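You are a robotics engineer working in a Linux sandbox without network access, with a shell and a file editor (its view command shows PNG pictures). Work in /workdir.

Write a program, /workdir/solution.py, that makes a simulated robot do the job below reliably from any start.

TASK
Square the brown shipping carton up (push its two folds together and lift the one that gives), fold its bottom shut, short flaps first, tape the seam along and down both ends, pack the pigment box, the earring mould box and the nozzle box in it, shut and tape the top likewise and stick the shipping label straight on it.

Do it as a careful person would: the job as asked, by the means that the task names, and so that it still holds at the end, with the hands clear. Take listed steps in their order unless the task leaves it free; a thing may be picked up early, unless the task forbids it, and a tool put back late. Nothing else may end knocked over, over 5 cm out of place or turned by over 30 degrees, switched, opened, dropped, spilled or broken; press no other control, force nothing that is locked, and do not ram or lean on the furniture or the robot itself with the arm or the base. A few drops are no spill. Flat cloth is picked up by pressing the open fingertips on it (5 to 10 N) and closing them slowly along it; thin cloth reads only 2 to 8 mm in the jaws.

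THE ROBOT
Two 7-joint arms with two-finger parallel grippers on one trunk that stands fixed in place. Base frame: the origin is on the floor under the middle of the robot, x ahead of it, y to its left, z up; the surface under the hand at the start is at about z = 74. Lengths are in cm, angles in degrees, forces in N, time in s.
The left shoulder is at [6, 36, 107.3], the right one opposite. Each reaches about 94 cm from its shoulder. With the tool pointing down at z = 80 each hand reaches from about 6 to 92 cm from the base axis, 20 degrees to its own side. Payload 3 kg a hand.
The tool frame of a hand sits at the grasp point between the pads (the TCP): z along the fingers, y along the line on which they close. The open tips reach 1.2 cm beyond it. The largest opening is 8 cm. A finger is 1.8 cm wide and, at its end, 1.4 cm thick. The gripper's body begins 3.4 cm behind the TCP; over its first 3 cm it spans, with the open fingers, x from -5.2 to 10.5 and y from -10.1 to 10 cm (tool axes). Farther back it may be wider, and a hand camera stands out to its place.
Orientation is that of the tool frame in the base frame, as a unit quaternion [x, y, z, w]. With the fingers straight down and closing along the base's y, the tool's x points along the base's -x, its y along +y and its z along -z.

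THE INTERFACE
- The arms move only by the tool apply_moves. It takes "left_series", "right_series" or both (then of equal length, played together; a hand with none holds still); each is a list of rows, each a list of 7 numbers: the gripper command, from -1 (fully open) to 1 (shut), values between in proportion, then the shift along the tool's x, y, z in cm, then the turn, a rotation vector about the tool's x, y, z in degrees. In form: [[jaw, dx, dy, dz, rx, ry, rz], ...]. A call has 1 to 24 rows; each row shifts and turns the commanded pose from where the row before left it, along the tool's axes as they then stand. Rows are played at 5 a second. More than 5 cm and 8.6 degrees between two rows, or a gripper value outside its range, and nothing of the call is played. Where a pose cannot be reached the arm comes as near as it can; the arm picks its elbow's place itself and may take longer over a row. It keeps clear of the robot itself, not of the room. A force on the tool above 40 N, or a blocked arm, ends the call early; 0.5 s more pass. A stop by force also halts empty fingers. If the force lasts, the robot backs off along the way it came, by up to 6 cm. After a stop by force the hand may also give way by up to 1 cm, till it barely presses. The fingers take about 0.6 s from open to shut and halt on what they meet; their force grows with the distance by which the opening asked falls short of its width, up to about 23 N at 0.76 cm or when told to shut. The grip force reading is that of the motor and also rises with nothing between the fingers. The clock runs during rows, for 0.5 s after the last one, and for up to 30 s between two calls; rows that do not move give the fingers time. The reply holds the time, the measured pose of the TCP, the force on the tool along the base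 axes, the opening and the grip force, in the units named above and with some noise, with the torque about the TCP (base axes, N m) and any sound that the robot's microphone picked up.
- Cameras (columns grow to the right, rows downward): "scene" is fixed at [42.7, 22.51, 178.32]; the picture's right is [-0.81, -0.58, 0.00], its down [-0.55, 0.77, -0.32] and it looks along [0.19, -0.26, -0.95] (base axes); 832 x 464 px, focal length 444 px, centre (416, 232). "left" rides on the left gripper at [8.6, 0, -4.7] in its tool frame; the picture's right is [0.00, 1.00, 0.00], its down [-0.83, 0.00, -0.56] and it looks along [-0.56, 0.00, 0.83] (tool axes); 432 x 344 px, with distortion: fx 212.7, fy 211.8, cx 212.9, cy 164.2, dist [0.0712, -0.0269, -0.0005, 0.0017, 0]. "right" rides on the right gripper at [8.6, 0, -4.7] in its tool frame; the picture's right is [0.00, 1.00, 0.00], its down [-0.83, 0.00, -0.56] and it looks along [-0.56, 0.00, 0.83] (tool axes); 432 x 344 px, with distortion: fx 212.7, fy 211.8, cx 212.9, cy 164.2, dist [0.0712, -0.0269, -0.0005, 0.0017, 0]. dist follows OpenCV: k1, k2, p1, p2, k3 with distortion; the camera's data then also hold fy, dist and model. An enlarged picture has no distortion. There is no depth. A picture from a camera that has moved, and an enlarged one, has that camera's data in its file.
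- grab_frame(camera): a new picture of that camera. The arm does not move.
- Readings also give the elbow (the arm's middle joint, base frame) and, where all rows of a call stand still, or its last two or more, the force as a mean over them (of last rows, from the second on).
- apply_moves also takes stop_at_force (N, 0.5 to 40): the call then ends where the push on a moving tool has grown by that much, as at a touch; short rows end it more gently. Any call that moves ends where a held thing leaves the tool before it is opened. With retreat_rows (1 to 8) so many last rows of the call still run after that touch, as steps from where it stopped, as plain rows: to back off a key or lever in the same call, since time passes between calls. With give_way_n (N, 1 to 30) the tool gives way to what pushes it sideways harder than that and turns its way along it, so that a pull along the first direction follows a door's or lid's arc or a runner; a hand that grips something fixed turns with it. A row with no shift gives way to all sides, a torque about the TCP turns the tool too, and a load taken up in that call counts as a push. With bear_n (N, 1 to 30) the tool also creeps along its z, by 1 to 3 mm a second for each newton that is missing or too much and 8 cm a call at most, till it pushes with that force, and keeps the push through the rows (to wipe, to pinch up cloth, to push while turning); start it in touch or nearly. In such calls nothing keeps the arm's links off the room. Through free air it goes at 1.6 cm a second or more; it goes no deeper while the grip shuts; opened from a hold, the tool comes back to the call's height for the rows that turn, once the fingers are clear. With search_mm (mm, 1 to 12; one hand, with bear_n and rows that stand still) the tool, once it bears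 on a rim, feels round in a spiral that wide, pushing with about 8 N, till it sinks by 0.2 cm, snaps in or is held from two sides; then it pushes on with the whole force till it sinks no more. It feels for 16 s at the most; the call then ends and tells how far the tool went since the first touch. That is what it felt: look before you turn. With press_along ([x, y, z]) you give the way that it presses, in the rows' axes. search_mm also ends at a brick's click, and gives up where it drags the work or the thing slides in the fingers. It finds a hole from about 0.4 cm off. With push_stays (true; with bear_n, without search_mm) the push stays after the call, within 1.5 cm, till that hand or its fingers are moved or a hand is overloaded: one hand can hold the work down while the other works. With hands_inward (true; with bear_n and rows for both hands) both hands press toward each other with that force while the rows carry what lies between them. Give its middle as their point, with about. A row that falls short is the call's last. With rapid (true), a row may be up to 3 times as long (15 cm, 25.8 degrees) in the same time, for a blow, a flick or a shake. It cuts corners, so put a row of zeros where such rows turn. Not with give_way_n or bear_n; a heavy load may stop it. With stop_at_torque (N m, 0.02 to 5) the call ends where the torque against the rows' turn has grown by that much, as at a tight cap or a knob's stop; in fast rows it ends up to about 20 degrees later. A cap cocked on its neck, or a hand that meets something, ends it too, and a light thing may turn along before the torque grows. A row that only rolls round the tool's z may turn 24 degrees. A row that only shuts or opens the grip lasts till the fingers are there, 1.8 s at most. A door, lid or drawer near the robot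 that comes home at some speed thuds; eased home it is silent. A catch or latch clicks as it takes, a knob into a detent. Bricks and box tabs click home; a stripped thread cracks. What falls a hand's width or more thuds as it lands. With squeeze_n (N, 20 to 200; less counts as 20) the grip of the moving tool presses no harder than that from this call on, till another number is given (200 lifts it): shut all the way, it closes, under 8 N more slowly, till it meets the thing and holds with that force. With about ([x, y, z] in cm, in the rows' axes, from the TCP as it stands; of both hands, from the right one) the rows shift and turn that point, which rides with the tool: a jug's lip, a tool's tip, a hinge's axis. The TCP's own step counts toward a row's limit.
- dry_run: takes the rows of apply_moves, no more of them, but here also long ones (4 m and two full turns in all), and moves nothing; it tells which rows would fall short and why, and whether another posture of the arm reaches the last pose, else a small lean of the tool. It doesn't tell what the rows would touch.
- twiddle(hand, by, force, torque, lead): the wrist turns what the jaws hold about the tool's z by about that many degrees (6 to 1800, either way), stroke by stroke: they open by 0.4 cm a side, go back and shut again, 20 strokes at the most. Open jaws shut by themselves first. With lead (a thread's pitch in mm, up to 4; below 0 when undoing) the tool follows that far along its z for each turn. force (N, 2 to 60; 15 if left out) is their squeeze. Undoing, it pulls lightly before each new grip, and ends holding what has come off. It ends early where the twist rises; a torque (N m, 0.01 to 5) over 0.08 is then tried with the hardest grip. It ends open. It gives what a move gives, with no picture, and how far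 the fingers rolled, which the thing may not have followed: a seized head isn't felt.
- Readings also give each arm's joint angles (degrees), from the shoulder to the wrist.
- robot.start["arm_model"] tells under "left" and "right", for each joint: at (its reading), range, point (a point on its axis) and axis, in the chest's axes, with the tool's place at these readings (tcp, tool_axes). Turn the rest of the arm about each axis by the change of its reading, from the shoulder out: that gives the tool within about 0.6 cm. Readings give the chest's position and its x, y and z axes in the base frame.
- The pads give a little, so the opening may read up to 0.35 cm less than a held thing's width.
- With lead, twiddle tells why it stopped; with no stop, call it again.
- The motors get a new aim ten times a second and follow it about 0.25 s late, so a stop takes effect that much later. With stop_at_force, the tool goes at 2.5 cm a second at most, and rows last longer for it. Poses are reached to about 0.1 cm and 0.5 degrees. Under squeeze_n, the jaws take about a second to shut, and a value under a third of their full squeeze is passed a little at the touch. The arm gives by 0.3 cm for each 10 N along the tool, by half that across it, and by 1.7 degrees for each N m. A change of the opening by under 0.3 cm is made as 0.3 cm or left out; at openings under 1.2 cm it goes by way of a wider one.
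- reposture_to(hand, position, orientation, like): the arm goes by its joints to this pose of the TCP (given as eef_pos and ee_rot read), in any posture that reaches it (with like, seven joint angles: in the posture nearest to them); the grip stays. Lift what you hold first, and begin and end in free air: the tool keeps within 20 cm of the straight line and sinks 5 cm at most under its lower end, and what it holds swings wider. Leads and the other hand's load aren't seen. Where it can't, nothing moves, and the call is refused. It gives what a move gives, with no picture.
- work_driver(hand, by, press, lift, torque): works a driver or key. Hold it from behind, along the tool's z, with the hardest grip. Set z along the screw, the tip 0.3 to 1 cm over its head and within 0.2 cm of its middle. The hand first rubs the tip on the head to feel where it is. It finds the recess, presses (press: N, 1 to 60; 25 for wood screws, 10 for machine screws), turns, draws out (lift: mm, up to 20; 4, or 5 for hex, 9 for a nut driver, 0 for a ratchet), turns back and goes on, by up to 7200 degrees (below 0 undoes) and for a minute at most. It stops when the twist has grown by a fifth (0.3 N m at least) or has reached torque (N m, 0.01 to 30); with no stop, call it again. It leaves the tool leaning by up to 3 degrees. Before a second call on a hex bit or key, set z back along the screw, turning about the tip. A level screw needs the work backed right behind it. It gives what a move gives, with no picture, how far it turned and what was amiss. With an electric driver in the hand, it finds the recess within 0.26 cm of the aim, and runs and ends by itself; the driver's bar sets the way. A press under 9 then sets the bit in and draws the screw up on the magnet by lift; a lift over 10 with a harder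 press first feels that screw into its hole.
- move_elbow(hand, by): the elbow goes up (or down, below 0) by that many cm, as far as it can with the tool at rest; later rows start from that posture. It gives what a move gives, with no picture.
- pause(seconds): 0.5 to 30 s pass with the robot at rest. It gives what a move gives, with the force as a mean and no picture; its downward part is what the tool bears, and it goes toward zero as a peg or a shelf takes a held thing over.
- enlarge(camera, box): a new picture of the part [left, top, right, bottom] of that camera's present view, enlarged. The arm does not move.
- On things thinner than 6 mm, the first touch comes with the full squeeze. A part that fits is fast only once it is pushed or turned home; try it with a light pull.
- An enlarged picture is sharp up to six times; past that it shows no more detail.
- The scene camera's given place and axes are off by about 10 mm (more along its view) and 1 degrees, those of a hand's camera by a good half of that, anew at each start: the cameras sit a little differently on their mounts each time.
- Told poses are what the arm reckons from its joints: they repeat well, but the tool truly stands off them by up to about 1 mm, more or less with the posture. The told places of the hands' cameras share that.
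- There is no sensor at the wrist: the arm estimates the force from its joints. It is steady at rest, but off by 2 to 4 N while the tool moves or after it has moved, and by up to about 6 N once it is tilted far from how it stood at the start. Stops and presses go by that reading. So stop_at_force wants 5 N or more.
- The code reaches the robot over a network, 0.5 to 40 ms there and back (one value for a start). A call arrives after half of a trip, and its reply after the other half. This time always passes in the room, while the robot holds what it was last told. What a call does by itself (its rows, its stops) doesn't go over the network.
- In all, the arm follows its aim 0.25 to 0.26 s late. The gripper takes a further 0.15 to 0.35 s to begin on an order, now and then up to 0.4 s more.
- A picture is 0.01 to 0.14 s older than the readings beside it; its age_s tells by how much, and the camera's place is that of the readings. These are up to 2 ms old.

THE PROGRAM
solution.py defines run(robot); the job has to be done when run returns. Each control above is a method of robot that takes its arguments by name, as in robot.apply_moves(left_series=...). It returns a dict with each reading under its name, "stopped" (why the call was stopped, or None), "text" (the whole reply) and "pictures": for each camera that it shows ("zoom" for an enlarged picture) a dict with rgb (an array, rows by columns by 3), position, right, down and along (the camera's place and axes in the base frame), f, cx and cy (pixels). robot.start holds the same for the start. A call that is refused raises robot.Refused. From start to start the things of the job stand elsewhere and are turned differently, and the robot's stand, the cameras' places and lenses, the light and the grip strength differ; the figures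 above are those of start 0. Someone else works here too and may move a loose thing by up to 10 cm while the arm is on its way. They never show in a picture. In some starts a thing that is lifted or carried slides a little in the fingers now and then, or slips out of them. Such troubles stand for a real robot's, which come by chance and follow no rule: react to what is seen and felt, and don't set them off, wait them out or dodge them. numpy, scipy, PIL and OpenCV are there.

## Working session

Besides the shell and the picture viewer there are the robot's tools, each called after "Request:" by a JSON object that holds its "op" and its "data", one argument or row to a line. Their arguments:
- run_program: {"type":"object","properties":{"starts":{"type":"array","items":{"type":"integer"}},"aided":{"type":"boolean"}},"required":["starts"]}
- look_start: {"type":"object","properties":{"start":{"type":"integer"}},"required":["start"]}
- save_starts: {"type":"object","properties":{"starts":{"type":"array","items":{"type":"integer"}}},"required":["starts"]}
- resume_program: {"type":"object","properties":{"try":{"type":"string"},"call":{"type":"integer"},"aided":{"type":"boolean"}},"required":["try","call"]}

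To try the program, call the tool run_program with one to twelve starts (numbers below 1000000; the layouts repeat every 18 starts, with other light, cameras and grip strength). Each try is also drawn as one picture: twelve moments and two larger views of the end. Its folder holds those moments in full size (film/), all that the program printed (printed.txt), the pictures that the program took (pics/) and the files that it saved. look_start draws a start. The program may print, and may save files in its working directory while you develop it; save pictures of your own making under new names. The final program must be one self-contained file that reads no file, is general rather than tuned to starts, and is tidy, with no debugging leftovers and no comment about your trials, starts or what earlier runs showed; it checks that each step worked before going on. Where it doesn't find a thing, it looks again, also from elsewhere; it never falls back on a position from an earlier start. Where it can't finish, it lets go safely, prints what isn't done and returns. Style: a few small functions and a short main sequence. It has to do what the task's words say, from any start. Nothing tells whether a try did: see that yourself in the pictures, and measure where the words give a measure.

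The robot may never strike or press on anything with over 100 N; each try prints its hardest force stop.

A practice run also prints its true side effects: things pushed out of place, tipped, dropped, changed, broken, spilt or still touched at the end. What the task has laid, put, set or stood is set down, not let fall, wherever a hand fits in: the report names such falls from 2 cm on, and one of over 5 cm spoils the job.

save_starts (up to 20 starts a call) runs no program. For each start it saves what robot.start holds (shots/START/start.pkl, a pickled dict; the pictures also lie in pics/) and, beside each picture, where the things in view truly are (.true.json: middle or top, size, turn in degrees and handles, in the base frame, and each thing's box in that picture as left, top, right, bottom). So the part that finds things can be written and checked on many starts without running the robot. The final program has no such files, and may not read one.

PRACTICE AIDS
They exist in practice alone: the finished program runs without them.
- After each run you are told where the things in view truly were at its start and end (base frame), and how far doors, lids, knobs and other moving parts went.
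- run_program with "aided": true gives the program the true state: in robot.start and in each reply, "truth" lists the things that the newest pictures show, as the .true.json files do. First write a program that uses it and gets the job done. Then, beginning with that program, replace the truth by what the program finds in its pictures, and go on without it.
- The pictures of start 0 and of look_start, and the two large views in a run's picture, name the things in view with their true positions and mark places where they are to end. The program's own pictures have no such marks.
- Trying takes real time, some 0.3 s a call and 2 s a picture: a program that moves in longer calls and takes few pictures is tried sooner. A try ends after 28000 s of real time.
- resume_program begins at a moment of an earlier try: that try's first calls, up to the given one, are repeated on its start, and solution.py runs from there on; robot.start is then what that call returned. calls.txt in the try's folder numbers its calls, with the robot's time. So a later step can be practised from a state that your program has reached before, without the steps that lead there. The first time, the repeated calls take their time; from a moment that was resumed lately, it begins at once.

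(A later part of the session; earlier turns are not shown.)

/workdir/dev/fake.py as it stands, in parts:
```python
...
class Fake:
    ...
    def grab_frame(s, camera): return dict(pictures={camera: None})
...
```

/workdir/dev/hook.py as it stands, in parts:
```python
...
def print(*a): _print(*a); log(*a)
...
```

Request:
{"op": "run_program", "data": {
  "starts": [323,401,402,403,404,405,406,407,408,409,410,411]
}}

```text
start 323: the program ran to its end; ended at 1063 s after 650 calls; force stops 0; side effects: pigment box was let fall 3 cm into its place; picture: runs/129_start323/film.png
truly, at the start (base frame, cm): brown shipping carton middle [44.0, 2.7, 74.2], turned -83.0 degrees; pigment box middle [69.3, -3.6, 75.7], turned -138.0 degrees; brown shipping carton inside top [39.6, 2.1, 81.3], turned -83.0 degrees; earring mould box middle [67.7, -19.6, 75.5], turned 143.0 degrees; nozzle box middle [64.1, 10.1, 75.4], turned 170.0 degrees; shipping label middle [48.6, 42.5, 81.5], turned -94.0 degrees; brown shipping carton back top flap middle [54.3, -10.2, 75.1], turned to 0.0 degrees (shut 90.0, open 0.0); brown shipping carton back wall middle [45.7, -11.2, 75.1], turned to 178.0 degrees (shut 90.0, open 0.0); label feeder middle [52.1, 42.2, 77.7], turned -94.0 degrees; red tape gun middle [59.4, 26.0, 76.9], turned -5.0 degrees; brown shipping carton back bottom flap middle [37.1, -12.3, 75.1], turned to 0.0 degrees (shut 90.0, open 0.0); brown shipping carton front top flap middle [52.6, 3.7, 74.2], turned to 0.0 degrees (shut 90.0, open 0.0); brown shipping carton left top flap middle [51.8, 6.7, 74.8], turned to 0.0 degrees (shut 90.0, open 0.0); leaflet middle [88.5, -3.3, 87.3], turned -85.0 degrees; brown shipping carton left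 wall middle [43.6, 5.7, 74.8], turned to 2.0 degrees (shut 90.0, open 0.0); brown shipping carton front bottom flap middle [35.4, 1.6, 74.2], turned to 0.0 degrees (shut 90.0, open 0.0)
truly, at the end (base frame, cm): brown shipping carton middle [49.2, -9.8, 79.2], turned 18.0 degrees; shipping label middle [48.2, -14.1, 84.5], turned -73.0 degrees; label feeder middle [52.1, 42.2, 77.7], turned -94.0 degrees; brown shipping carton left top flap middle [45.3, -18.6, 83.9], turned to 89.9 degrees (shut 90.0, open 0.0); brown shipping carton left wall middle [41.9, -19.8, 79.2], turned to 88.5 degrees (shut 90.0, open 0.0); brown shipping carton back top flap middle [52.9, -20.0, 84.3], turned to 90.2 degrees (shut 90.0, open 0.0)
truly, parts that move: brown shipping carton back top flap turns from 90 (shut) to 0 (open) degrees: 0 at the start, -95 to 90.8 on the way, 90.2 at the end; brown shipping carton back wall turns from 90 (shut) to 0 (open) degrees: 178 at the start, 45 to 178 on the way, 91.5 at the end; brown shipping carton back bottom flap turns from 90 (shut) to 0 (open) degrees: 0 at the start, -95.8 to 90.7 on the way, 90 at the end; brown shipping carton front top flap turns from 90 (shut) to 0 (open) degrees: 0 at the start, -95.6 to 90.3 on the way, 90.3 at the end; brown shipping carton left top flap turns from 90 (shut) to 0 (open) degrees: 0 at the start, -0.2 to 109.7 on the way, 89.9 at the end; brown shipping carton left wall turns from 90 (shut) to 0 (open) degrees: 2 at the start, 2 to 135 on the way, 88.5 at the end; brown shipping carton front bottom flap turns from 90 (shut) to 0 (open) degrees: 0 at the start, -95.6 to 90.3 on the way, 90 at the end; brown shipping carton left bottom flap turns from 90 (shut) to 0 (open) degrees: 0 at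 the start, 0 to 110.5 on the way, 89.7 at the end
Trying to tape the top: a move was stopped: stopped in row 4 (right hand): the held thing left the tool; the commanded pose is now the measured one
Done.

start 401: the program ran to its end; ended at 534 s after 351 calls; force stops 0; side effects: none; picture: runs/129_start401/film.png
truly, at the start (base frame, cm): brown shipping carton middle [61.3, -16.0, 74.2], turned -76.0 degrees; pigment box middle [81.1, -18.5, 75.7], turned 82.0 degrees; brown shipping carton inside top [57.0, -17.0, 81.3], turned -76.0 degrees; earring mould box middle [82.5, -31.9, 75.5], turned -84.0 degrees; nozzle box middle [86.0, -8.7, 75.4], turned -24.0 degrees; shipping label middle [68.2, 28.3, 81.5], turned -77.0 degrees; brown shipping carton back bottom flap middle [56.2, -31.6, 75.1], turned to 0.0 degrees (shut 90.0, open 0.0); brown shipping carton back wall middle [64.6, -29.6, 75.1], turned to 178.0 degrees (shut 90.0, open 0.0); brown shipping carton back top flap middle [73.0, -27.6, 75.1], turned to 0.0 degrees (shut 90.0, open 0.0); brown shipping carton front bottom flap middle [52.9, -18.0, 74.2], turned to 0.0 degrees (shut 90.0, open 0.0); brown shipping carton left bottom flap middle [52.6, -15.0, 74.8], turned to 0.0 degrees (shut 90.0, open 0.0); brown shipping carton left wall middle [60.6, -13.1, 74.8], turned to 2.0 degrees (shut 90.0, open 0.0); brown shipping carton front top flap middle [69.7, -14.0, 74.2], turned to 0.0 degrees (shut 90.0, open 0.0); brown shipping carton left top flap middle [68.6, -11.1, 74.8], turned to 0.0 degrees (shut 90.0, open 0.0)
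truly, at the end (base frame, cm): brown shipping carton middle [58.9, -9.0, 86.1], turned -165.0 degrees; pigment box middle [81.1, -18.5, 75.7], turned 82.0 degrees; brown shipping carton inside top [60.8, -15.9, 90.6], turned -165.0 degrees; earring mould box middle [82.5, -31.9, 75.5], turned -84.0 degrees; nozzle box middle [86.0, -8.7, 75.4], turned -24.0 degrees; shipping label middle [68.2, 28.3, 81.5], turned -77.0 degrees
truly, parts that move: brown shipping carton back bottom flap turns from 90 (shut) to 0 (open) degrees: 0 at the start, -94.2 to 90.8 on the way, 90.3 at the end; brown shipping carton back wall turns from 90 (shut) to 0 (open) degrees: 178 at the start, 45 to 178 on the way, 90.8 at the end; brown shipping carton back top flap turns from 90 (shut) to 0 (open) degrees: 0 at the start, -0.1 to 3.4 on the way, 1.3 at the end; brown shipping carton front bottom flap turns from 90 (shut) to 0 (open) degrees: 0 at the start, -95.5 to 90.3 on the way, 90.3 at the end; brown shipping carton left bottom flap turns from 90 (shut) to 0 (open) degrees: 0 at the start, 0 to 108.9 on the way, 89.9 at the end; brown shipping carton left wall turns from 90 (shut) to 0 (open) degrees: 2 at the start, 2 to 135 on the way, 89.2 at the end; brown shipping carton front top flap turns from 90 (shut) to 0 (open) degrees: 0 at the start, 0 to 2.9 on the way, 1.6 at the end; brown shipping carton left top flap turns from 90 (shut) to 0 (open) degrees: 0 at the start, 0 to 0 on the way, -0 at the end
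Trying to put the tape gun back: a move was stopped: stopped in row 4 (right hand): the arm was blocked (hand on something outside); the commanded pose is now the measured one
Trying to put the tape gun back: a move was stopped: stopped in row 4 (right hand): the arm was blocked (hand on something outside); the commanded pose is now the measured one
Trying to put the tape gun back: a move was stopped: stopped in row 4 (right hand): the arm was blocked (hand on something outside); the commanded pose is now the measured one
Trying to put the tape gun back: a move was stopped: stopped in row 4 (right hand): the arm was blocked (hand on something outside); the commanded pose is now the measured one
Trying to put the tape gun back: a move was stopped: stopped in row 1 (right hand): the arm was blocked (hand on something outside); the commanded pose is now the measured one
Trying to put the tape gun back: a move was stopped: stopped in row 4 (right hand): the arm was blocked (hand on something outside); the commanded pose is now the measured one
Not done: put the tape gun back, turn it over, open the long top flaps out, pack the pigment box, pack the earring mould box, pack the nozzle box, bring the carton back, fold the far top flap, fold the near top flap, fold the long top flaps, tape the top, put the tape gun back, take the label, stick the label on, see it sit straight

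start 402: the program ran to its end; ended at 1091 s after 643 calls; force stops 0; side effects: pigment box was let fall 2 cm into its place; picture: runs/129_start402/film.png
truly, at the start (base frame, cm): brown shipping carton middle [67.1, -24.5, 74.2], turned -100.0 degrees; pigment box middle [92.9, -16.8, 75.7], turned 113.0 degrees; brown shipping carton inside top [62.7, -23.8, 81.3], turned -100.0 degrees; earring mould box middle [82.7, -47.7, 75.5], turned 158.0 degrees; nozzle box middle [89.2, -30.9, 75.4], turned 94.0 degrees; shipping label middle [73.4, 26.5, 81.5], turned -77.0 degrees; brown shipping carton back bottom flap middle [56.2, -36.8, 75.1], turned to 0.0 degrees (shut 90.0, open 0.0); brown shipping carton front bottom flap middle [58.6, -23.0, 74.2], turned to 0.0 degrees (shut 90.0, open 0.0); brown shipping carton left bottom flap middle [59.5, -20.1, 74.8], turned to 0.0 degrees (shut 90.0, open 0.0); brown shipping carton back wall middle [64.7, -38.3, 75.1], turned to 178.0 degrees (shut 90.0, open 0.0); brown shipping carton left wall middle [67.6, -21.6, 74.8], turned to 2.0 degrees (shut 90.0, open 0.0); brown shipping carton back top flap middle [73.2, -39.8, 75.1], turned to 0.0 degrees (shut 90.0, open 0.0); red tape gun middle [79.6, 5.0, 76.9], turned 4.0 degrees; label feeder middle [76.8, 27.3, 77.7], turned -77.0 degrees
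truly, at the end (base frame, cm): brown shipping carton middle [61.6, -12.6, 79.2], turned 10.0 degrees; shipping label middle [59.4, -16.5, 84.5], turned -79.0 degrees
truly, parts that move: brown shipping carton back bottom flap turns from 90 (shut) to 0 (open) degrees: 0 at the start, -95.1 to 90.8 on the way, 90 at the end; brown shipping carton front bottom flap turns from 90 (shut) to 0 (open) degrees: 0 at the start, -94.9 to 90.3 on the way, 90 at the end; brown shipping carton left bottom flap turns from 90 (shut) to 0 (open) degrees: 0 at the start, 0 to 110.4 on the way, 89.7 at the end; brown shipping carton back wall turns from 90 (shut) to 0 (open) degrees: 178 at the start, 45 to 178 on the way, 91.2 at the end; brown shipping carton left wall turns from 90 (shut) to 0 (open) degrees: 2 at the start, 2 to 135 on the way, 88.8 at the end; brown shipping carton back top flap turns from 90 (shut) to 0 (open) degrees: 0 at the start, -95.1 to 90.8 on the way, 90.2 at the end; brown shipping carton left top flap turns from 90 (shut) to 0 (open) degrees: 0 at the start, -0.3 to 108.7 on the way, 89.9 at the end; brown shipping carton front top flap turns from 90 (shut) to 0 (open) degrees: 0 at the start, -94.6 to 90.3 on the way, 90.3 at the end
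Trying to pack the nozzle box: the nozzle box is not in the fingers
Done.

start 403: the program ran to its end; ended at 931 s after 565 calls; force stops 0; side effects: pigment box was let fall 2 cm into its place; earring mould box was let fall 2 cm into its place; picture: runs/129_start403/film.png
truly, at the start (base frame, cm): brown shipping carton middle [57.5, -6.6, 74.2], turned -101.0 degrees; pigment box middle [75.8, -23.2, 75.7], turned -108.0 degrees; brown shipping carton inside top [53.1, -5.8, 81.3], turned -101.0 degrees; earring mould box middle [78.5, 4.5, 75.5], turned 92.0 degrees; nozzle box middle [71.0, 7.0, 75.4], turned 94.0 degrees; shipping label middle [53.4, 37.3, 81.5], turned -53.0 degrees; red tape gun middle [60.4, 18.7, 76.9], turned 1.0 degrees; label feeder middle [56.2, 39.5, 77.7], turned -53.0 degrees; brown shipping carton back wall middle [54.8, -20.4, 75.1], turned to 178.0 degrees (shut 90.0, open 0.0); brown shipping carton back top flap middle [63.3, -22.0, 75.1], turned to 0.0 degrees (shut 90.0, open 0.0); brown shipping carton back bottom flap middle [46.4, -18.7, 75.1], turned to 0.0 degrees (shut 90.0, open 0.0); brown shipping carton front top flap middle [66.0, -8.3, 74.2], turned to 0.0 degrees (shut 90.0, open 0.0); brown shipping carton left wall middle [58.1, -3.7, 74.8], turned to 2.0 degrees (shut 90.0, open 0.0); brown shipping carton front bottom flap middle [49.0, -5.0, 74.2], turned to 0.0 degrees (shut 90.0, open 0.0); brown shipping carton left top flap middle [66.2, -5.3, 74.8], turned to 0.0 degrees (shut 90.0, open 0.0); brown shipping carton left bottom flap middle [50.0, -2.1, 74.8], turned to 0.0 degrees (shut 90.0, open 0.0)
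truly, at the end (base frame, cm): brown shipping carton middle [55.9, -9.0, 79.2], turned 23.0 degrees; shipping label middle [54.9, -13.1, 84.5], turned -67.0 degrees; label feeder middle [56.2, 39.5, 77.7], turned -53.0 degrees
truly, parts that move: brown shipping carton back wall turns from 90 (shut) to 0 (open) degrees: 178 at the start, 45 to 178 on the way, 92.1 at the end; brown shipping carton back top flap turns from 90 (shut) to 0 (open) degrees: 0 at the start, -93.8 to 90.6 on the way, 90.2 at the end; brown shipping carton back bottom flap turns from 90 (shut) to 0 (open) degrees: 0 at the start, -94.1 to 90.6 on the way, 90 at the end; brown shipping carton front top flap turns from 90 (shut) to 0 (open) degrees: 0 at the start, -94.7 to 90.3 on the way, 90.3 at the end; brown shipping carton left wall turns from 90 (shut) to 0 (open) degrees: 2 at the start, 2 to 135 on the way, 87.9 at the end; brown shipping carton front bottom flap turns from 90 (shut) to 0 (open) degrees: 0 at the start, -94.9 to 90.3 on the way, 90 at the end; brown shipping carton left top flap turns from 90 (shut) to 0 (open) degrees: 0 at the start, -0.1 to 109.6 on the way, 89.9 at the end; brown shipping carton left bottom flap turns from 90 (shut) to 0 (open) degrees: 0 at the start, 0 to 108.4 on the way, 89.7 at the end
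Done.

start 404: the program ran to its end; ended at 992 s after 602 calls; force stops 0; side effects: none; picture: runs/129_start404/film.png
truly, at the start (base frame, cm): brown shipping carton middle [55.5, -12.9, 74.2], turned -75.0 degrees; pigment box middle [78.2, -14.3, 75.7], turned 167.0 degrees; brown shipping carton inside top [51.2, -14.0, 81.3], turned -75.0 degrees; earring mould box middle [79.1, -26.1, 75.5], turned 27.0 degrees; nozzle box middle [77.2, -4.6, 75.4], turned 70.0 degrees; shipping label middle [55.2, 27.7, 81.5], turned -58.0 degrees; label feeder middle [58.2, 29.6, 77.7], turned -58.0 degrees; brown shipping carton back bottom flap middle [50.8, -28.6, 75.1], turned to 0.0 degrees (shut 90.0, open 0.0); brown shipping carton back wall middle [59.1, -26.4, 75.1], turned to 178.0 degrees (shut 90.0, open 0.0); red tape gun middle [61.5, 11.3, 76.9], turned 4.0 degrees; brown shipping carton back top flap middle [67.5, -24.1, 75.1], turned to 0.0 degrees (shut 90.0, open 0.0); brown shipping carton front bottom flap middle [47.1, -15.1, 74.2], turned to 0.0 degrees (shut 90.0, open 0.0); brown shipping carton left bottom flap middle [46.7, -12.1, 74.8], turned to 0.0 degrees (shut 90.0, open 0.0); brown shipping carton left wall middle [54.7, -10.0, 74.8], turned to 2.0 degrees (shut 90.0, open 0.0); brown shipping carton front top flap middle [63.8, -10.6, 74.2], turned to 0.0 degrees (shut 90.0, open 0.0); brown shipping carton left top flap middle [62.6, -7.8, 74.8], turned to 0.0 degrees (shut 90.0, open 0.0)
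truly, at the end (base frame, cm): brown shipping carton middle [56.8, -13.2, 79.2], turned 16.0 degrees; shipping label middle [55.2, -17.3, 84.5], turned -73.0 degrees; label feeder middle [58.2, 29.6, 77.7], turned -58.0 degrees; brown shipping carton left top flap middle [52.8, -21.7, 83.9], turned to 89.9 degrees (shut 90.0, open 0.0); brown shipping carton left wall middle [49.4, -22.9, 79.2], turned to 87.4 degrees (shut 90.0, open 0.0)
truly, parts that move: brown shipping carton back bottom flap turns from 90 (shut) to 0 (open) degrees: 0 at the start, -95.2 to 90.6 on the way, 90 at the end; brown shipping carton back wall turns from 90 (shut) to 0 (open) degrees: 178 at the start, 45 to 178 on the way, 92.6 at the end; brown shipping carton back top flap turns from 90 (shut) to 0 (open) degrees: 0 at the start, -93.3 to 90.6 on the way, 90.2 at the end; brown shipping carton front bottom flap turns from 90 (shut) to 0 (open) degrees: 0 at the start, -94.2 to 90.3 on the way, 90 at the end; brown shipping carton left bottom flap turns from 90 (shut) to 0 (open) degrees: 0 at the start, 0 to 108.6 on the way, 89.7 at the end; brown shipping carton left wall turns from 90 (shut) to 0 (open) degrees: 2 at the start, 2 to 135 on the way, 87.4 at the end; brown shipping carton front top flap turns from 90 (shut) to 0 (open) degrees: 0 at the start, -95.4 to 90.3 on the way, 90.3 at the end; brown shipping carton left top flap turns from 90 (shut) to 0 (open) degrees: 0 at the start, -0.1 to 110.2 on the way, 89.9 at the end
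Trying to pack the nozzle box: the nozzle box is not in the fingers
Done.

start 405: the program ran to its end; ended at 1007 s after 615 calls; force stops 0; side effects: none; picture: runs/129_start405/film.png
truly, at the start (base frame, cm): brown shipping carton middle [57.6, -15.4, 74.2], turned -102.0 degrees; pigment box middle [77.0, -17.8, 75.7], turned 151.0 degrees; brown shipping carton inside top [53.3, -14.5, 81.3], turned -102.0 degrees; earring mould box middle [80.8, -5.9, 75.5], turned -179.0 degrees; nozzle box middle [68.3, 0.8, 75.4], turned 156.0 degrees; shipping label middle [49.6, 31.8, 81.5], turned -83.0 degrees; red tape gun middle [63.4, 14.9, 76.9], turned 0.0 degrees; label feeder middle [53.1, 32.3, 77.7], turned -83.0 degrees; brown shipping carton back bottom flap middle [46.4, -27.3, 75.1], turned to 0.0 degrees (shut 90.0, open 0.0); brown shipping carton back wall middle [54.8, -29.1, 75.1], turned to 178.0 degrees (shut 90.0, open 0.0); brown shipping carton front bottom flap middle [49.2, -13.6, 74.2], turned to 0.0 degrees (shut 90.0, open 0.0); brown shipping carton left bottom flap middle [50.2, -10.8, 74.8], turned to 0.0 degrees (shut 90.0, open 0.0); brown shipping carton back top flap middle [63.3, -30.8, 75.1], turned to 0.0 degrees (shut 90.0, open 0.0); brown shipping carton left wall middle [58.2, -12.4, 74.8], turned to 2.0 degrees (shut 90.0, open 0.0); brown shipping carton front top flap middle [66.1, -17.1, 74.2], turned to 0.0 degrees (shut 90.0, open 0.0); brown shipping carton left top flap middle [66.3, -14.1, 74.8], turned to 0.0 degrees (shut 90.0, open 0.0)
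truly, at the end (base frame, cm): brown shipping carton middle [59.6, -8.8, 79.2], turned -5.0 degrees; shipping label middle [56.5, -12.0, 84.6], turned -96.0 degrees; label feeder middle [53.1, 32.3, 77.7], turned -83.0 degrees
truly, parts that move: brown shipping carton back bottom flap turns from 90 (shut) to 0 (open) degrees: 0 at the start, -95.5 to 90.9 on the way, 90 at the end; brown shipping carton back wall turns from 90 (shut) to 0 (open) degrees: 178 at the start, 45 to 178 on the way, 91 at the end; brown shipping carton front bottom flap turns from 90 (shut) to 0 (open) degrees: 0 at the start, -94.7 to 90.3 on the way, 90 at the end; brown shipping carton left bottom flap turns from 90 (shut) to 0 (open) degrees: 0 at the start, 0 to 109.4 on the way, 89.7 at the end; brown shipping carton back top flap turns from 90 (shut) to 0 (open) degrees: 0 at the start, -95.4 to 90.8 on the way, 90.2 at the end; brown shipping carton left wall turns from 90 (shut) to 0 (open) degrees: 2 at the start, 2 to 135 on the way, 89 at the end; brown shipping carton front top flap turns from 90 (shut) to 0 (open) degrees: 0 at the start, -95.5 to 90.3 on the way, 90.2 at the end; brown shipping carton left top flap turns from 90 (shut) to 0 (open) degrees: 0 at the start, 0 to 109.9 on the way, 89.9 at the end
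Done.

start 406: the program ran to its end; ended at 992 s after 600 calls; force stops 0; side effects: pigment box was let fall 3 cm into its place; picture: runs/129_start406/film.png
truly, at the start (base frame, cm): brown shipping carton middle [52.1, -30.2, 74.2], turned -55.0 degrees; pigment box middle [58.7, -9.2, 75.7], turned 148.0 degrees; brown shipping carton inside top [48.5, -32.8, 81.3], turned -55.0 degrees; earring mould box middle [75.1, -18.8, 75.5], turned 60.0 degrees; nozzle box middle [71.9, -3.8, 75.4], turned 155.0 degrees; shipping label middle [58.4, 27.6, 81.5], turned -94.0 degrees; red tape gun middle [56.9, 11.0, 76.9], turned -2.0 degrees; brown shipping carton back bottom flap middle [53.2, -46.6, 75.1], turned to 0.0 degrees (shut 90.0, open 0.0); brown shipping carton front bottom flap middle [45.0, -35.2, 74.2], turned to 0.0 degrees (shut 90.0, open 0.0); brown shipping carton back wall middle [60.2, -41.6, 75.1], turned to 178.0 degrees (shut 90.0, open 0.0); brown shipping carton left bottom flap middle [43.6, -32.5, 74.8], turned to 0.0 degrees (shut 90.0, open 0.0); brown shipping carton left wall middle [50.3, -27.7, 74.8], turned to 2.0 degrees (shut 90.0, open 0.0); label feeder middle [62.0, 27.4, 77.7], turned -94.0 degrees; brown shipping carton back top flap middle [67.2, -36.6, 75.1], turned to 0.0 degrees (shut 90.0, open 0.0); brown shipping carton front top flap middle [59.1, -25.2, 74.2], turned to 0.0 degrees (shut 90.0, open 0.0); brown shipping carton left top flap middle [57.1, -23.0, 74.8], turned to 0.0 degrees (shut 90.0, open 0.0)
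truly, at the end (base frame, cm): brown shipping carton middle [56.7, -11.2, 79.2], turned 17.0 degrees; shipping label middle [55.2, -15.5, 84.5], turned -73.0 degrees
truly, parts that move: brown shipping carton back bottom flap turns from 90 (shut) to 0 (open) degrees: 0 at the start, -94.8 to 90.9 on the way, 90 at the end; brown shipping carton front bottom flap turns from 90 (shut) to 0 (open) degrees: 0 at the start, -95.3 to 90.3 on the way, 90 at the end; brown shipping carton back wall turns from 90 (shut) to 0 (open) degrees: 178 at the start, 45 to 178 on the way, 91.4 at the end; brown shipping carton left bottom flap turns from 90 (shut) to 0 (open) degrees: 0 at the start, 0 to 109.7 on the way, 89.7 at the end; brown shipping carton left wall turns from 90 (shut) to 0 (open) degrees: 2 at the start, 2 to 135 on the way, 88.6 at the end; brown shipping carton back top flap turns from 90 (shut) to 0 (open) degrees: 0 at the start, -96.5 to 90.8 on the way, 90.2 at the end; brown shipping carton front top flap turns from 90 (shut) to 0 (open) degrees: 0 at the start, -94.9 to 90.3 on the way, 90.3 at the end; brown shipping carton left top flap turns from 90 (shut) to 0 (open) degrees: 0 at the start, 0 to 109.5 on the way, 89.9 at the end
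Done.

start 407: the program ran to its end; ended at 1183 s after 725 calls; force stops 0; side effects: pigment box was let fall 3 cm into its place; picture: runs/129_start407/film.png
truly, at the start (base frame, cm): brown shipping carton middle [57.2, -11.0, 74.2], turned -97.0 degrees; pigment box middle [76.7, -22.2, 75.7], turned -69.0 degrees; brown shipping carton inside top [52.7, -10.5, 81.3], turned -97.0 degrees; earring mould box middle [76.1, -34.2, 75.5], turned -130.0 degrees; nozzle box middle [79.0, -3.1, 75.4], turned -31.0 degrees; shipping label middle [67.0, 37.0, 81.5], turned -117.0 degrees; brown shipping carton back bottom flap middle [46.8, -23.8, 75.1], turned to 0.0 degrees (shut 90.0, open 0.0); brown shipping carton back wall middle [55.4, -24.9, 75.1], turned to 178.0 degrees (shut 90.0, open 0.0); red tape gun middle [61.5, 15.8, 76.9], turned 8.0 degrees; brown shipping carton back top flap middle [63.9, -26.0, 75.1], turned to 0.0 degrees (shut 90.0, open 0.0); brown shipping carton front bottom flap middle [48.6, -9.9, 74.2], turned to 0.0 degrees (shut 90.0, open 0.0); brown shipping carton left bottom flap middle [49.4, -7.0, 74.8], turned to 0.0 degrees (shut 90.0, open 0.0); brown shipping carton left wall middle [57.5, -8.1, 74.8], turned to 2.0 degrees (shut 90.0, open 0.0); brown shipping carton front top flap middle [65.7, -12.1, 74.2], turned to 0.0 degrees (shut 90.0, open 0.0); label feeder middle [70.2, 35.4, 77.7], turned -117.0 degrees; brown shipping carton left top flap middle [65.7, -9.1, 74.8], turned to 0.0 degrees (shut 90.0, open 0.0)
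truly, at the end (base frame, cm): brown shipping carton middle [57.1, -9.2, 79.2], turned 18.0 degrees; shipping label middle [55.6, -13.5, 84.6], turned -73.0 degrees
truly, parts that move: brown shipping carton back bottom flap turns from 90 (shut) to 0 (open) degrees: 0 at the start, -94.8 to 90.7 on the way, 90 at the end; brown shipping carton back wall turns from 90 (shut) to 0 (open) degrees: 178 at the start, 45 to 178 on the way, 90.8 at the end; brown shipping carton back top flap turns from 90 (shut) to 0 (open) degrees: 0 at the start, -94.8 to 90.8 on the way, 90.2 at the end; brown shipping carton front bottom flap turns from 90 (shut) to 0 (open) degrees: 0 at the start, -94.7 to 90.3 on the way, 90 at the end; brown shipping carton left bottom flap turns from 90 (shut) to 0 (open) degrees: 0 at the start, 0 to 110.3 on the way, 89.7 at the end; brown shipping carton left wall turns from 90 (shut) to 0 (open) degrees: 2 at the start, 2 to 135 on the way, 89.2 at the end; brown shipping carton front top flap turns from 90 (shut) to 0 (open) degrees: 0 at the start, -93.6 to 90.3 on the way, 90.3 at the end; brown shipping carton left top flap turns from 90 (shut) to 0 (open) degrees: 0 at the start, 0 to 109.8 on the way, 89.9 at the end
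Trying to tape the bottom: a move was stopped: stopped in row 7 (right hand): the held thing left the tool; the commanded pose is now the measured one
Trying to tape the bottom: the tape did not take
Trying to tape the bottom: the tape did not take
Trying to tape the bottom: the tape did not take
Done.

start 408: the program ran to its end; ended at 1061 s after 658 calls; force stops 0; side effects: none; picture: runs/129_start408/film.png
truly, at the start (base frame, cm): brown shipping carton middle [52.0, -11.1, 74.2], turned -86.0 degrees; pigment box middle [77.6, -11.7, 75.7], turned 134.0 degrees; brown shipping carton inside top [47.6, -11.4, 81.3], turned -86.0 degrees; earring mould box middle [72.0, -26.5, 75.5], turned 59.0 degrees; nozzle box middle [76.1, 0.5, 75.4], turned 14.0 degrees; shipping label middle [59.2, 32.5, 81.5], turned -102.0 degrees; red tape gun middle [60.5, 14.8, 76.9], turned -8.0 degrees; brown shipping carton left top flap middle [60.0, -7.5, 74.8], turned to 0.0 degrees (shut 90.0, open 0.0); brown shipping carton left wall middle [51.8, -8.1, 74.8], turned to 2.0 degrees (shut 90.0, open 0.0); label feeder middle [62.6, 31.8, 77.7], turned -102.0 degrees; brown shipping carton left bottom flap middle [43.6, -8.7, 74.8], turned to 0.0 degrees (shut 90.0, open 0.0); brown shipping carton front top flap middle [60.6, -10.5, 74.2], turned to 0.0 degrees (shut 90.0, open 0.0); brown shipping carton front bottom flap middle [43.4, -11.7, 74.2], turned to 0.0 degrees (shut 90.0, open 0.0); brown shipping carton back wall middle [53.0, -25.0, 75.1], turned to 178.0 degrees (shut 90.0, open 0.0); brown shipping carton back top flap middle [61.6, -24.4, 75.1], turned to 0.0 degrees (shut 90.0, open 0.0); brown shipping carton back bottom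 flap middle [44.4, -25.7, 75.1], turned to 0.0 degrees (shut 90.0, open 0.0)
truly, at the end (base frame, cm): brown shipping carton middle [57.5, -9.1, 79.2], turned 18.0 degrees; shipping label middle [56.1, -13.6, 84.5], turned -73.0 degrees; label feeder middle [62.7, 31.8, 77.7], turned -102.0 degrees
truly, parts that move: brown shipping carton left top flap turns from 90 (shut) to 0 (open) degrees: 0 at the start, -0.2 to 109.7 on the way, 89.7 at the end; brown shipping carton left wall turns from 90 (shut) to 0 (open) degrees: 2 at the start, 2 to 135 on the way, 87.9 at the end; brown shipping carton left bottom flap turns from 90 (shut) to 0 (open) degrees: 0 at the start, 0 to 108.5 on the way, 89.7 at the end; brown shipping carton front top flap turns from 90 (shut) to 0 (open) degrees: 0 at the start, -94.7 to 90.3 on the way, 90.1 at the end; brown shipping carton front bottom flap turns from 90 (shut) to 0 (open) degrees: 0 at the start, -95.5 to 90.3 on the way, 90 at the end; brown shipping carton back wall turns from 90 (shut) to 0 (open) degrees: 178 at the start, 45 to 178 on the way, 92.1 at the end; brown shipping carton back top flap turns from 90 (shut) to 0 (open) degrees: 0 at the start, -93.9 to 90.7 on the way, 90 at the end; brown shipping carton back bottom flap turns from 90 (shut) to 0 (open) degrees: 0 at the start, -95.3 to 90.8 on the way, 90 at the end
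Trying to pack the earring mould box: the earring mould box is not in the fingers
Trying to pack the earring mould box: the earring mould box has moved
Done.

start 409: the program ran to its end; ended at 1016 s after 626 calls; force stops 0; side effects: pigment box was let fall 3 cm into its place; picture: runs/129_start409/film.png
truly, at the start (base frame, cm): brown shipping carton middle [54.6, -20.7, 74.2], turned -66.0 degrees; pigment box middle [79.3, -19.1, 75.7], turned -82.0 degrees; brown shipping carton inside top [50.5, -22.4, 81.3], turned -66.0 degrees; earring mould box middle [79.3, -44.3, 75.5], turned -103.0 degrees; nozzle box middle [67.6, -1.1, 75.4], turned -71.0 degrees; shipping label middle [60.4, 27.5, 81.5], turned -71.0 degrees; brown shipping carton back bottom flap middle [52.2, -36.9, 75.1], turned to 0.0 degrees (shut 90.0, open 0.0); brown shipping carton front bottom flap middle [46.6, -24.1, 74.2], turned to 0.0 degrees (shut 90.0, open 0.0); brown shipping carton back wall middle [60.2, -33.5, 75.1], turned to 178.0 degrees (shut 90.0, open 0.0); brown shipping carton left bottom flap middle [45.8, -21.2, 74.8], turned to 0.0 degrees (shut 90.0, open 0.0); brown shipping carton left wall middle [53.3, -17.9, 74.8], turned to 2.0 degrees (shut 90.0, open 0.0); red tape gun middle [63.6, 12.7, 76.9], turned -2.0 degrees; brown shipping carton back top flap middle [68.1, -30.0, 75.1], turned to 0.0 degrees (shut 90.0, open 0.0); label feeder middle [63.7, 28.7, 77.7], turned -71.0 degrees; brown shipping carton front top flap middle [62.5, -17.2, 74.2], turned to 0.0 degrees (shut 90.0, open 0.0); brown shipping carton left top flap middle [60.9, -14.6, 74.8], turned to 0.0 degrees (shut 90.0, open 0.0)
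truly, at the end (base frame, cm): brown shipping carton middle [57.2, -8.1, 79.2], turned 10.0 degrees; shipping label middle [55.3, -12.3, 84.5], turned -80.0 degrees
truly, parts that move: brown shipping carton back bottom flap turns from 90 (shut) to 0 (open) degrees: 0 at the start, -95.6 to 90.7 on the way, 90 at the end; brown shipping carton front bottom flap turns from 90 (shut) to 0 (open) degrees: 0 at the start, -95.9 to 90.3 on the way, 90 at the end; brown shipping carton back wall turns from 90 (shut) to 0 (open) degrees: 178 at the start, 45 to 178 on the way, 91.6 at the end; brown shipping carton left bottom flap turns from 90 (shut) to 0 (open) degrees: 0 at the start, 0 to 109.9 on the way, 89.7 at the end; brown shipping carton left wall turns from 90 (shut) to 0 (open) degrees: 2 at the start, 2 to 135 on the way, 88.4 at the end; brown shipping carton back top flap turns from 90 (shut) to 0 (open) degrees: 0 at the start, -94.9 to 90.7 on the way, 90.2 at the end; brown shipping carton front top flap turns from 90 (shut) to 0 (open) degrees: 0 at the start, -95.5 to 90.3 on the way, 90.3 at the end; brown shipping carton left top flap turns from 90 (shut) to 0 (open) degrees: 0 at the start, 0 to 109.9 on the way, 89.9 at the end
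Done.

start 410: the program ran to its end; ended at 1295 s after 733 calls; force stops 2, the hardest at 70 N; side effects: po gun on the floor; pigment box was let fall 3 cm into its place; picture: runs/129_start410/film.png
truly, at the start (base frame, cm): brown shipping carton middle [63.2, -21.3, 74.2], turned -108.0 degrees; pigment box middle [82.6, -34.3, 75.7], turned 45.0 degrees; brown shipping carton inside top [58.9, -19.9, 81.3], turned -108.0 degrees; earring mould box middle [77.8, -49.0, 75.5], turned 125.0 degrees; nozzle box middle [86.5, -12.1, 75.4], turned -35.0 degrees; shipping label middle [71.4, 24.3, 81.5], turned -67.0 degrees; brown shipping carton back bottom flap middle [50.7, -32.0, 75.1], turned to 0.0 degrees (shut 90.0, open 0.0); brown shipping carton back wall middle [58.9, -34.6, 75.1], turned to 178.0 degrees (shut 90.0, open 0.0); brown shipping carton back top flap middle [67.2, -37.3, 75.1], turned to 0.0 degrees (shut 90.0, open 0.0); red tape gun middle [69.0, 6.6, 76.9], turned 11.0 degrees; brown shipping carton front bottom flap middle [55.0, -18.7, 74.2], turned to 0.0 degrees (shut 90.0, open 0.0); brown shipping carton left bottom flap middle [56.2, -15.9, 74.8], turned to 0.0 degrees (shut 90.0, open 0.0); brown shipping carton left wall middle [64.1, -18.4, 74.8], turned to 2.0 degrees (shut 90.0, open 0.0); label feeder middle [74.7, 25.8, 77.7], turned -67.0 degrees; brown shipping carton front top flap middle [71.4, -23.9, 74.2], turned to 0.0 degrees (shut 90.0, open 0.0); brown shipping carton left top flap middle [72.0, -20.9, 74.8], turned to 0.0 degrees (shut 90.0, open 0.0)
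truly, at the end (base frame, cm): brown shipping carton middle [56.3, -8.8, 79.2], turned 27.0 degrees; shipping label middle [71.4, 24.3, 81.5], turned -67.0 degrees
truly, parts that move: brown shipping carton back bottom flap turns from 90 (shut) to 0 (open) degrees: 0 at the start, -95.4 to 90.7 on the way, 90 at the end; brown shipping carton back wall turns from 90 (shut) to 0 (open) degrees: 178 at the start, 45 to 178 on the way, 91.6 at the end; brown shipping carton back top flap turns from 90 (shut) to 0 (open) degrees: 0 at the start, -94.2 to 90.7 on the way, 90.3 at the end; brown shipping carton front bottom flap turns from 90 (shut) to 0 (open) degrees: 0 at the start, -94.7 to 90.3 on the way, 90 at the end; brown shipping carton left bottom flap turns from 90 (shut) to 0 (open) degrees: 0 at the start, 0 to 109.5 on the way, 89.7 at the end; brown shipping carton left wall turns from 90 (shut) to 0 (open) degrees: 2 at the start, 2 to 135 on the way, 88.4 at the end; brown shipping carton front top flap turns from 90 (shut) to 0 (open) degrees: 0 at the start, -94.7 to 90.3 on the way, 90.3 at the end; brown shipping carton left top flap turns from 90 (shut) to 0 (open) degrees: 0 at the start, -0.4 to 109.6 on the way, 89.9 at the end
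Trying to pack the pigment box: a move was stopped: stopped in row 4 (right hand): the held thing left the tool; the commanded pose is now the measured one
Trying to pack the nozzle box: a move was stopped: stopped in row 10 (right hand): the held thing left the tool; the commanded pose is now the measured one
Trying to tape the top: a move was stopped: stopped in row 4 (right hand): the held thing left the tool; the commanded pose is now the measured one
Trying to put the tape gun back: the tape gun is not to be seen
Trying to put the tape gun back: the tape gun is not to be seen
Trying to put the tape gun back: the tape gun is not to be seen
Trying to put the tape gun back: the tape gun is not to be seen
Trying to put the tape gun back: the tape gun is not to be seen
Trying to put the tape gun back: the tape gun is not to be seen
Not done: put the tape gun back, take the label, stick the label on, see it sit straight

start 411: the program ran to its end; ended at 1016 s after 632 calls; force stops 0; side effects: pigment box was let fall 3 cm into its place; picture: runs/129_start411/film.png
truly, at the start (base frame, cm): brown shipping carton middle [53.9, -3.2, 74.2], turned -112.0 degrees; pigment box middle [74.2, -8.1, 75.7], turned 24.0 degrees; brown shipping carton inside top [49.8, -1.5, 81.3], turned -112.0 degrees; earring mould box middle [69.7, -23.7, 75.5], turned -65.0 degrees; nozzle box middle [74.6, 4.0, 75.4], turned -57.0 degrees; shipping label middle [51.4, 38.5, 81.5], turned -87.0 degrees; label feeder middle [55.0, 38.7, 77.7], turned -87.0 degrees; red tape gun middle [65.0, 18.4, 76.9], turned -4.0 degrees; brown shipping carton right top flap middle [55.3, -22.0, 74.4], turned to -0.0 degrees (shut 90.0, open 0.0); brown shipping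 carton back top flap middle [56.7, -19.4, 75.1], turned to 0.0 degrees (shut 90.0, open 0.0); brown shipping carton left bottom flap middle [47.4, 2.7, 74.8], turned to 0.0 degrees (shut 90.0, open 0.0); brown shipping carton back wall middle [48.7, -16.2, 75.1], turned to 178.0 degrees (shut 90.0, open 0.0); brown shipping carton left wall middle [55.0, -0.4, 74.8], turned to 2.0 degrees (shut 90.0, open 0.0); brown shipping carton front bottom flap middle [45.9, 0.0, 74.2], turned to 0.0 degrees (shut 90.0, open 0.0); brown shipping carton left top flap middle [62.7, -3.4, 74.8], turned to 0.0 degrees (shut 90.0, open 0.0); brown shipping carton front top flap middle [61.9, -6.4, 74.2], turned to 0.0 degrees (shut 90.0, open 0.0)
truly, at the end (base frame, cm): brown shipping carton middle [55.7, -9.2, 79.2], turned 18.0 degrees; shipping label middle [54.8, -13.4, 84.5], turned -73.0 degrees; label feeder middle [55.0, 38.7, 77.7], turned -87.0 degrees
truly, parts that move: brown shipping carton right top flap turns from 90 (shut) to 0 (open) degrees: -0 at the start, -0.4 to 111 on the way, 89.9 at the end; brown shipping carton back top flap turns from 90 (shut) to 0 (open) degrees: 0 at the start, -95.3 to 90.5 on the way, 90.2 at the end; brown shipping carton left bottom flap turns from 90 (shut) to 0 (open) degrees: 0 at the start, 0 to 110.6 on the way, 89.7 at the end; brown shipping carton back wall turns from 90 (shut) to 0 (open) degrees: 178 at the start, 45 to 178 on the way, 91.2 at the end; brown shipping carton left wall turns from 90 (shut) to 0 (open) degrees: 2 at the start, 2 to 135 on the way, 88.8 at the end; brown shipping carton front bottom flap turns from 90 (shut) to 0 (open) degrees: 0 at the start, -94.9 to 90.3 on the way, 90 at the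 end; brown shipping carton left top flap turns from 90 (shut) to 0 (open) degrees: 0 at the start, -0.1 to 109.1 on the way, 89.9 at the end; brown shipping carton front top flap turns from 90 (shut) to 0 (open) degrees: 0 at the start, -95.3 to 90.3 on the way, 90.3 at the end
Trying to pack the nozzle box: a move was stopped: stopped in row 5 (left hand): the held thing left the tool; the commanded pose is now the measured one
Done.
```

View /workdir/runs/129_start401/film.png

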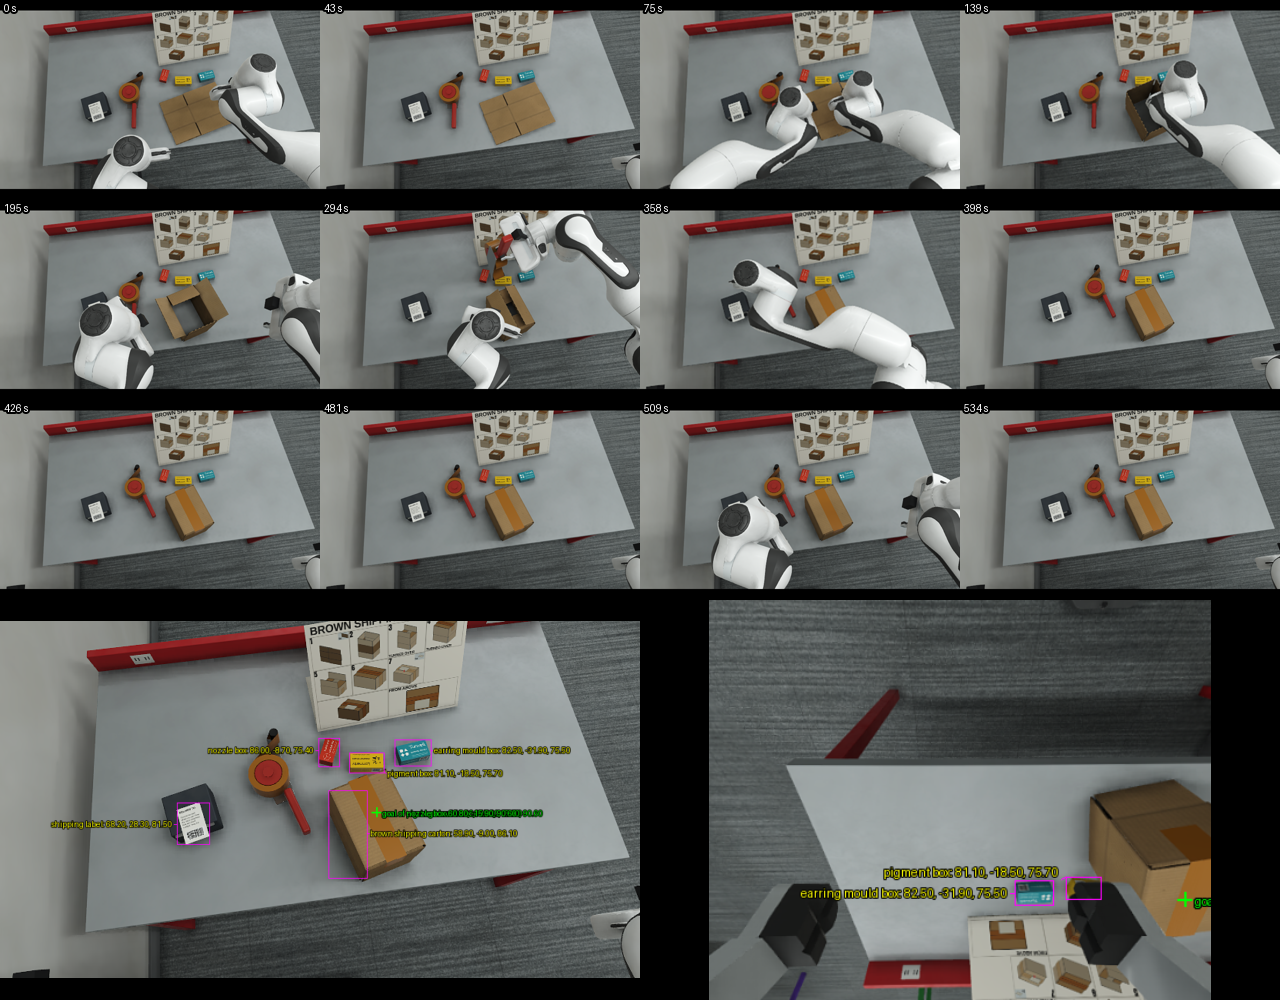

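```bash
cd /workdir; cat runs/129_start401/pics/000_scene.json; echo; ls runs/129_start401/pics/*.png | sed 's#.*/##' | tail -50 | tr '\n' ' '; sed -n 255,300p runs/129_start401/calls.txt | tr '\n' ';'
```

```text
{"position": [34.68, 0.19, 181.18], "right": [-0.1166, -0.9932, 0.0], "down": [-0.9399, 0.1103, -0.3233], "along": [0.321, -0.0377, -0.9463], "f": 545.2, "cx": 416.0, "cy": 232.0, "age_s": 0.092}
170_left.png 171_right.png 172_scene.png 189_left.png 190_right.png 191_scene.png 195_scene.png 198_right.png 209_left.png 211_left.png 213_left.png 214_scene.png 218_left.png 219_scene.png 251_left.png 252_right.png 253_scene.png 257_scene.png 258_scene.png 261_right.png 273_left.png 274_right.png 275_scene.png 279_scene.png 280_scene.png 283_right.png 295_left.png 296_right.png 297_scene.png 301_scene.png 302_scene.png 305_right.png 316_left.png 317_right.png 318_scene.png 322_scene.png 323_scene.png 326_right.png 337_left.png 338_right.png 339_scene.png 343_scene.png 344_scene.png 347_right.png 363_left.png 364_right.png 365_scene.png 369_scene.png 370_scene.png 373_right.png 255 406.9 s apply_moves;256 407.8 s apply_moves;257 409.7 s apply_moves;258 413.0 s reposture_to;259 414.1 s apply_moves;260 414.8 s reposture_to;261 417.9 s apply_moves;262 418.6 s reposture_to;263 419.8 s reposture_to;264 419.8 s grab_frame;265 419.9 s grab_frame;266 419.9 s grab_frame;267 424.0 s apply_moves;268 424.7 s reposture_to;269 425.8 s reposture_to;270 425.8 s grab_frame;271 426.2 s grab_frame;272 429.9 s reposture_to;273 431.8 s apply_moves;274 431.8 s grab_frame;275 433.1 s apply_moves;276 434.4 s apply_moves;277 435.4 s apply_moves;278 437.2 s apply_moves;279 440.5 s reposture_to;280 441.6 s apply_moves;281 442.3 s reposture_to;282 445.4 s apply_moves;283 446.2 s reposture_to;284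 447.3 s reposture_to;285 447.3 s grab_frame;286 447.4 s grab_frame;287 447.4 s grab_frame;288 451.5 s apply_moves;289 452.3 s reposture_to;290 453.4 s reposture_to;291 453.4 s grab_frame;292 453.8 s grab_frame;293 457.5 s reposture_to;294 459.4 s apply_moves;295 459.4 s grab_frame;296 460.6 s apply_moves;297 462.0 s apply_moves;298 462.9 s apply_moves;299 464.8 s apply_moves;300 468.2 s reposture_to;
```

```bash
cd /workdir && cp solution.py /tmp/final_129.py && cat > solution.py <<'E'
import numpy as np, cv2
def run(robot):
    print('\n'.join(l for l in robot.start['text'].split('\n') if not l.startswith(('left', 'chest'))))
    r = [robot.grab_frame(camera=c) for c in ('right', 'scene')]
    print([t for t in r[1].get('truth', []) if 'gun' in t['name']])
    a, b = [x['pictures'][c]['rgb'][..., ::-1] for x, c in zip(r, ('right', 'scene'))]
    cv2.imwrite('seq.jpg', np.hstack([np.pad(a, ((0, 120), (0, 0), (0, 0))), b]))
E
cp solution.py dev/peek.py; sed -n 222,256p runs/129_start401/calls.txt | tr '\n' ';'
```

```text
222 364.4 s grab_frame;223 364.4 s grab_frame;224 364.5 s grab_frame;225 368.6 s apply_moves;226 369.3 s reposture_to;227 370.4 s reposture_to;228 370.4 s grab_frame;229 370.8 s grab_frame;230 374.4 s reposture_to;231 376.4 s apply_moves;232 376.4 s grab_frame;233 377.6 s apply_moves;234 379.0 s apply_moves;235 379.9 s apply_moves;236 381.9 s apply_moves;237 385.2 s reposture_to;238 386.3 s apply_moves;239 387.0 s reposture_to;240 390.2 s apply_moves;241 390.9 s reposture_to;242 392.0 s reposture_to;243 392.1 s grab_frame;244 392.1 s grab_frame;245 392.2 s grab_frame;246 396.4 s apply_moves;247 397.1 s reposture_to;248 398.2 s reposture_to;249 398.2 s grab_frame;250 398.6 s grab_frame;251 402.4 s reposture_to;252 404.3 s apply_moves;253 404.3 s grab_frame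;254 405.5 s apply_moves;255 406.9 s apply_moves;256 407.8 s apply_moves;
```

Request:
{"op": "resume_program", "data": {
  "try": "129_start401",
  "call": 255,
  "aided": true
}}

```text
start 401: the program ran to its end; ended at 407 s after 2 calls; force stops 0; side effects: po carton front bottom is still touched; picture: runs/130_start401/film.png
truly, at the start (base frame, cm): brown shipping carton middle [61.3, -16.0, 74.2], turned -76.0 degrees; pigment box middle [81.1, -18.5, 75.7], turned 82.0 degrees; brown shipping carton inside top [57.0, -17.0, 81.3], turned -76.0 degrees; earring mould box middle [82.5, -31.9, 75.5], turned -84.0 degrees; nozzle box middle [86.0, -8.7, 75.4], turned -24.0 degrees; shipping label middle [68.2, 28.3, 81.5], turned -77.0 degrees; brown shipping carton back bottom flap middle [56.2, -31.6, 75.1], turned to 0.0 degrees (shut 90.0, open 0.0); brown shipping carton back wall middle [64.6, -29.6, 75.1], turned to 178.0 degrees (shut 90.0, open 0.0); brown shipping carton back top flap middle [73.0, -27.6, 75.1], turned to 0.0 degrees (shut 90.0, open 0.0); brown shipping carton front bottom flap middle [52.9, -18.0, 74.2], turned to 0.0 degrees (shut 90.0, open 0.0); brown shipping carton left bottom flap middle [52.6, -15.0, 74.8], turned to 0.0 degrees (shut 90.0, open 0.0); brown shipping carton left wall middle [60.6, -13.1, 74.8], turned to 2.0 degrees (shut 90.0, open 0.0); brown shipping carton front top flap middle [69.7, -14.0, 74.2], turned to 0.0 degrees (shut 90.0, open 0.0); brown shipping carton left top flap middle [68.6, -11.1, 74.8], turned to 0.0 degrees (shut 90.0, open 0.0)
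truly, at the end (base frame, cm): brown shipping carton middle [58.5, -9.4, 86.3], turned -163.0 degrees; pigment box middle [81.1, -18.5, 75.7], turned 82.0 degrees; brown shipping carton inside top [60.7, -16.2, 90.8], turned -163.0 degrees; earring mould box middle [82.5, -31.9, 75.5], turned -84.0 degrees; nozzle box middle [86.0, -8.7, 75.4], turned -24.0 degrees; shipping label middle [68.2, 28.3, 81.5], turned -77.0 degrees; red tape gun middle [76.8, 6.2, 76.9], turned 18.0 degrees; brown shipping carton left top flap middle [70.1, -13.4, 77.9], turned to -0.0 degrees (shut 90.0, open 0.0); brown shipping carton left wall middle [70.3, -13.4, 86.1], turned to 89.2 degrees (shut 90.0, open 0.0); brown shipping carton front top flap middle [58.4, -9.5, 77.7], turned to 1.5 degrees (shut 90.0, open 0.0); brown shipping carton left bottom flap middle [66.9, -14.3, 90.9], turned to 90.0 degrees (shut 90.0, open 0.0); brown shipping carton front bottom flap middle [59.6, -12.8, 91.4], turned to 90.3 degrees (shut 90.0, open 0.0); label feeder middle [71.7, 29.1, 77.7], turned -77.0 degrees; brown shipping carton back top flap middle [62.3, -23.2, 77.7], turned to 1.3 degrees (shut 90.0, open 0.0); brown shipping carton back bottom flap middle [61.5, -19.8, 91.4], turned to 90.3 degrees (shut 90.0, open 0.0); brown shipping carton back wall middle [62.5, -23.2, 86.3], turned to 90.8 degrees (shut 90.0, open 0.0)
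truly, parts that move: brown shipping carton back bottom flap turns from 90 (shut) to 0 (open) degrees: 0 at the start, -94.2 to 90.8 on the way, 90.3 at the end; brown shipping carton back wall turns from 90 (shut) to 0 (open) degrees: 178 at the start, 45 to 178 on the way, 90.8 at the end; brown shipping carton back top flap turns from 90 (shut) to 0 (open) degrees: 0 at the start, -0.1 to 3.4 on the way, 1.3 at the end; brown shipping carton front bottom flap turns from 90 (shut) to 0 (open) degrees: 0 at the start, -95.5 to 90.3 on the way, 90.3 at the end; brown shipping carton left bottom flap turns from 90 (shut) to 0 (open) degrees: 0 at the start, 0 to 108.9 on the way, 90 at the end; brown shipping carton left wall turns from 90 (shut) to 0 (open) degrees: 2 at the start, 2 to 135 on the way, 89.2 at the end; brown shipping carton front top flap turns from 90 (shut) to 0 (open) degrees: 0 at the start, -0.1 to 2.2 on the way, 1.5 at the end; brown shipping carton left top flap turns from 90 (shut) to 0 (open) degrees: 0 at the start, 0 to 0 on the way, -0 at the end
time_s: 406.9
right_eef_pos: [73.86, 3.51, 78.35]
right_ee_rot: [-0.154, 0.974, 0.028, 0.162]
right_ft_force: [-0.3, 0.0, -1.0]
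right_wrist_torque: [0.03, -0.01, -0.23]
right_finger_gap: 4.5
right_gripper_force: 0.2
right_joint angles: [2.9, 67.1, 38.6, 74.2, -61.0, 39.0, 43.8]
right_elbow: [37.28, -29.3, 113.71]
right joints allow a turn about the tool's z of: [80.0, -250.0]
the right wrist leant on something, up to 45 N
hardest press of base, trunk or arm so far: 45 N
stops so far: 2
stopped in row 4 (right hand): the arm was blocked (hand on something outside); the commanded pose is now the measured one
[{'name': 'red tape gun', 'centre': [76.8, 6.2, 76.9], 'size': [30.7, 12.5, 5.8], 'yaw': 18.0, 'tilt': 0, 'foot_top_z': [74.0, 79.8], 'handles': [[68.4, 1.6, 76.9]]}]
```

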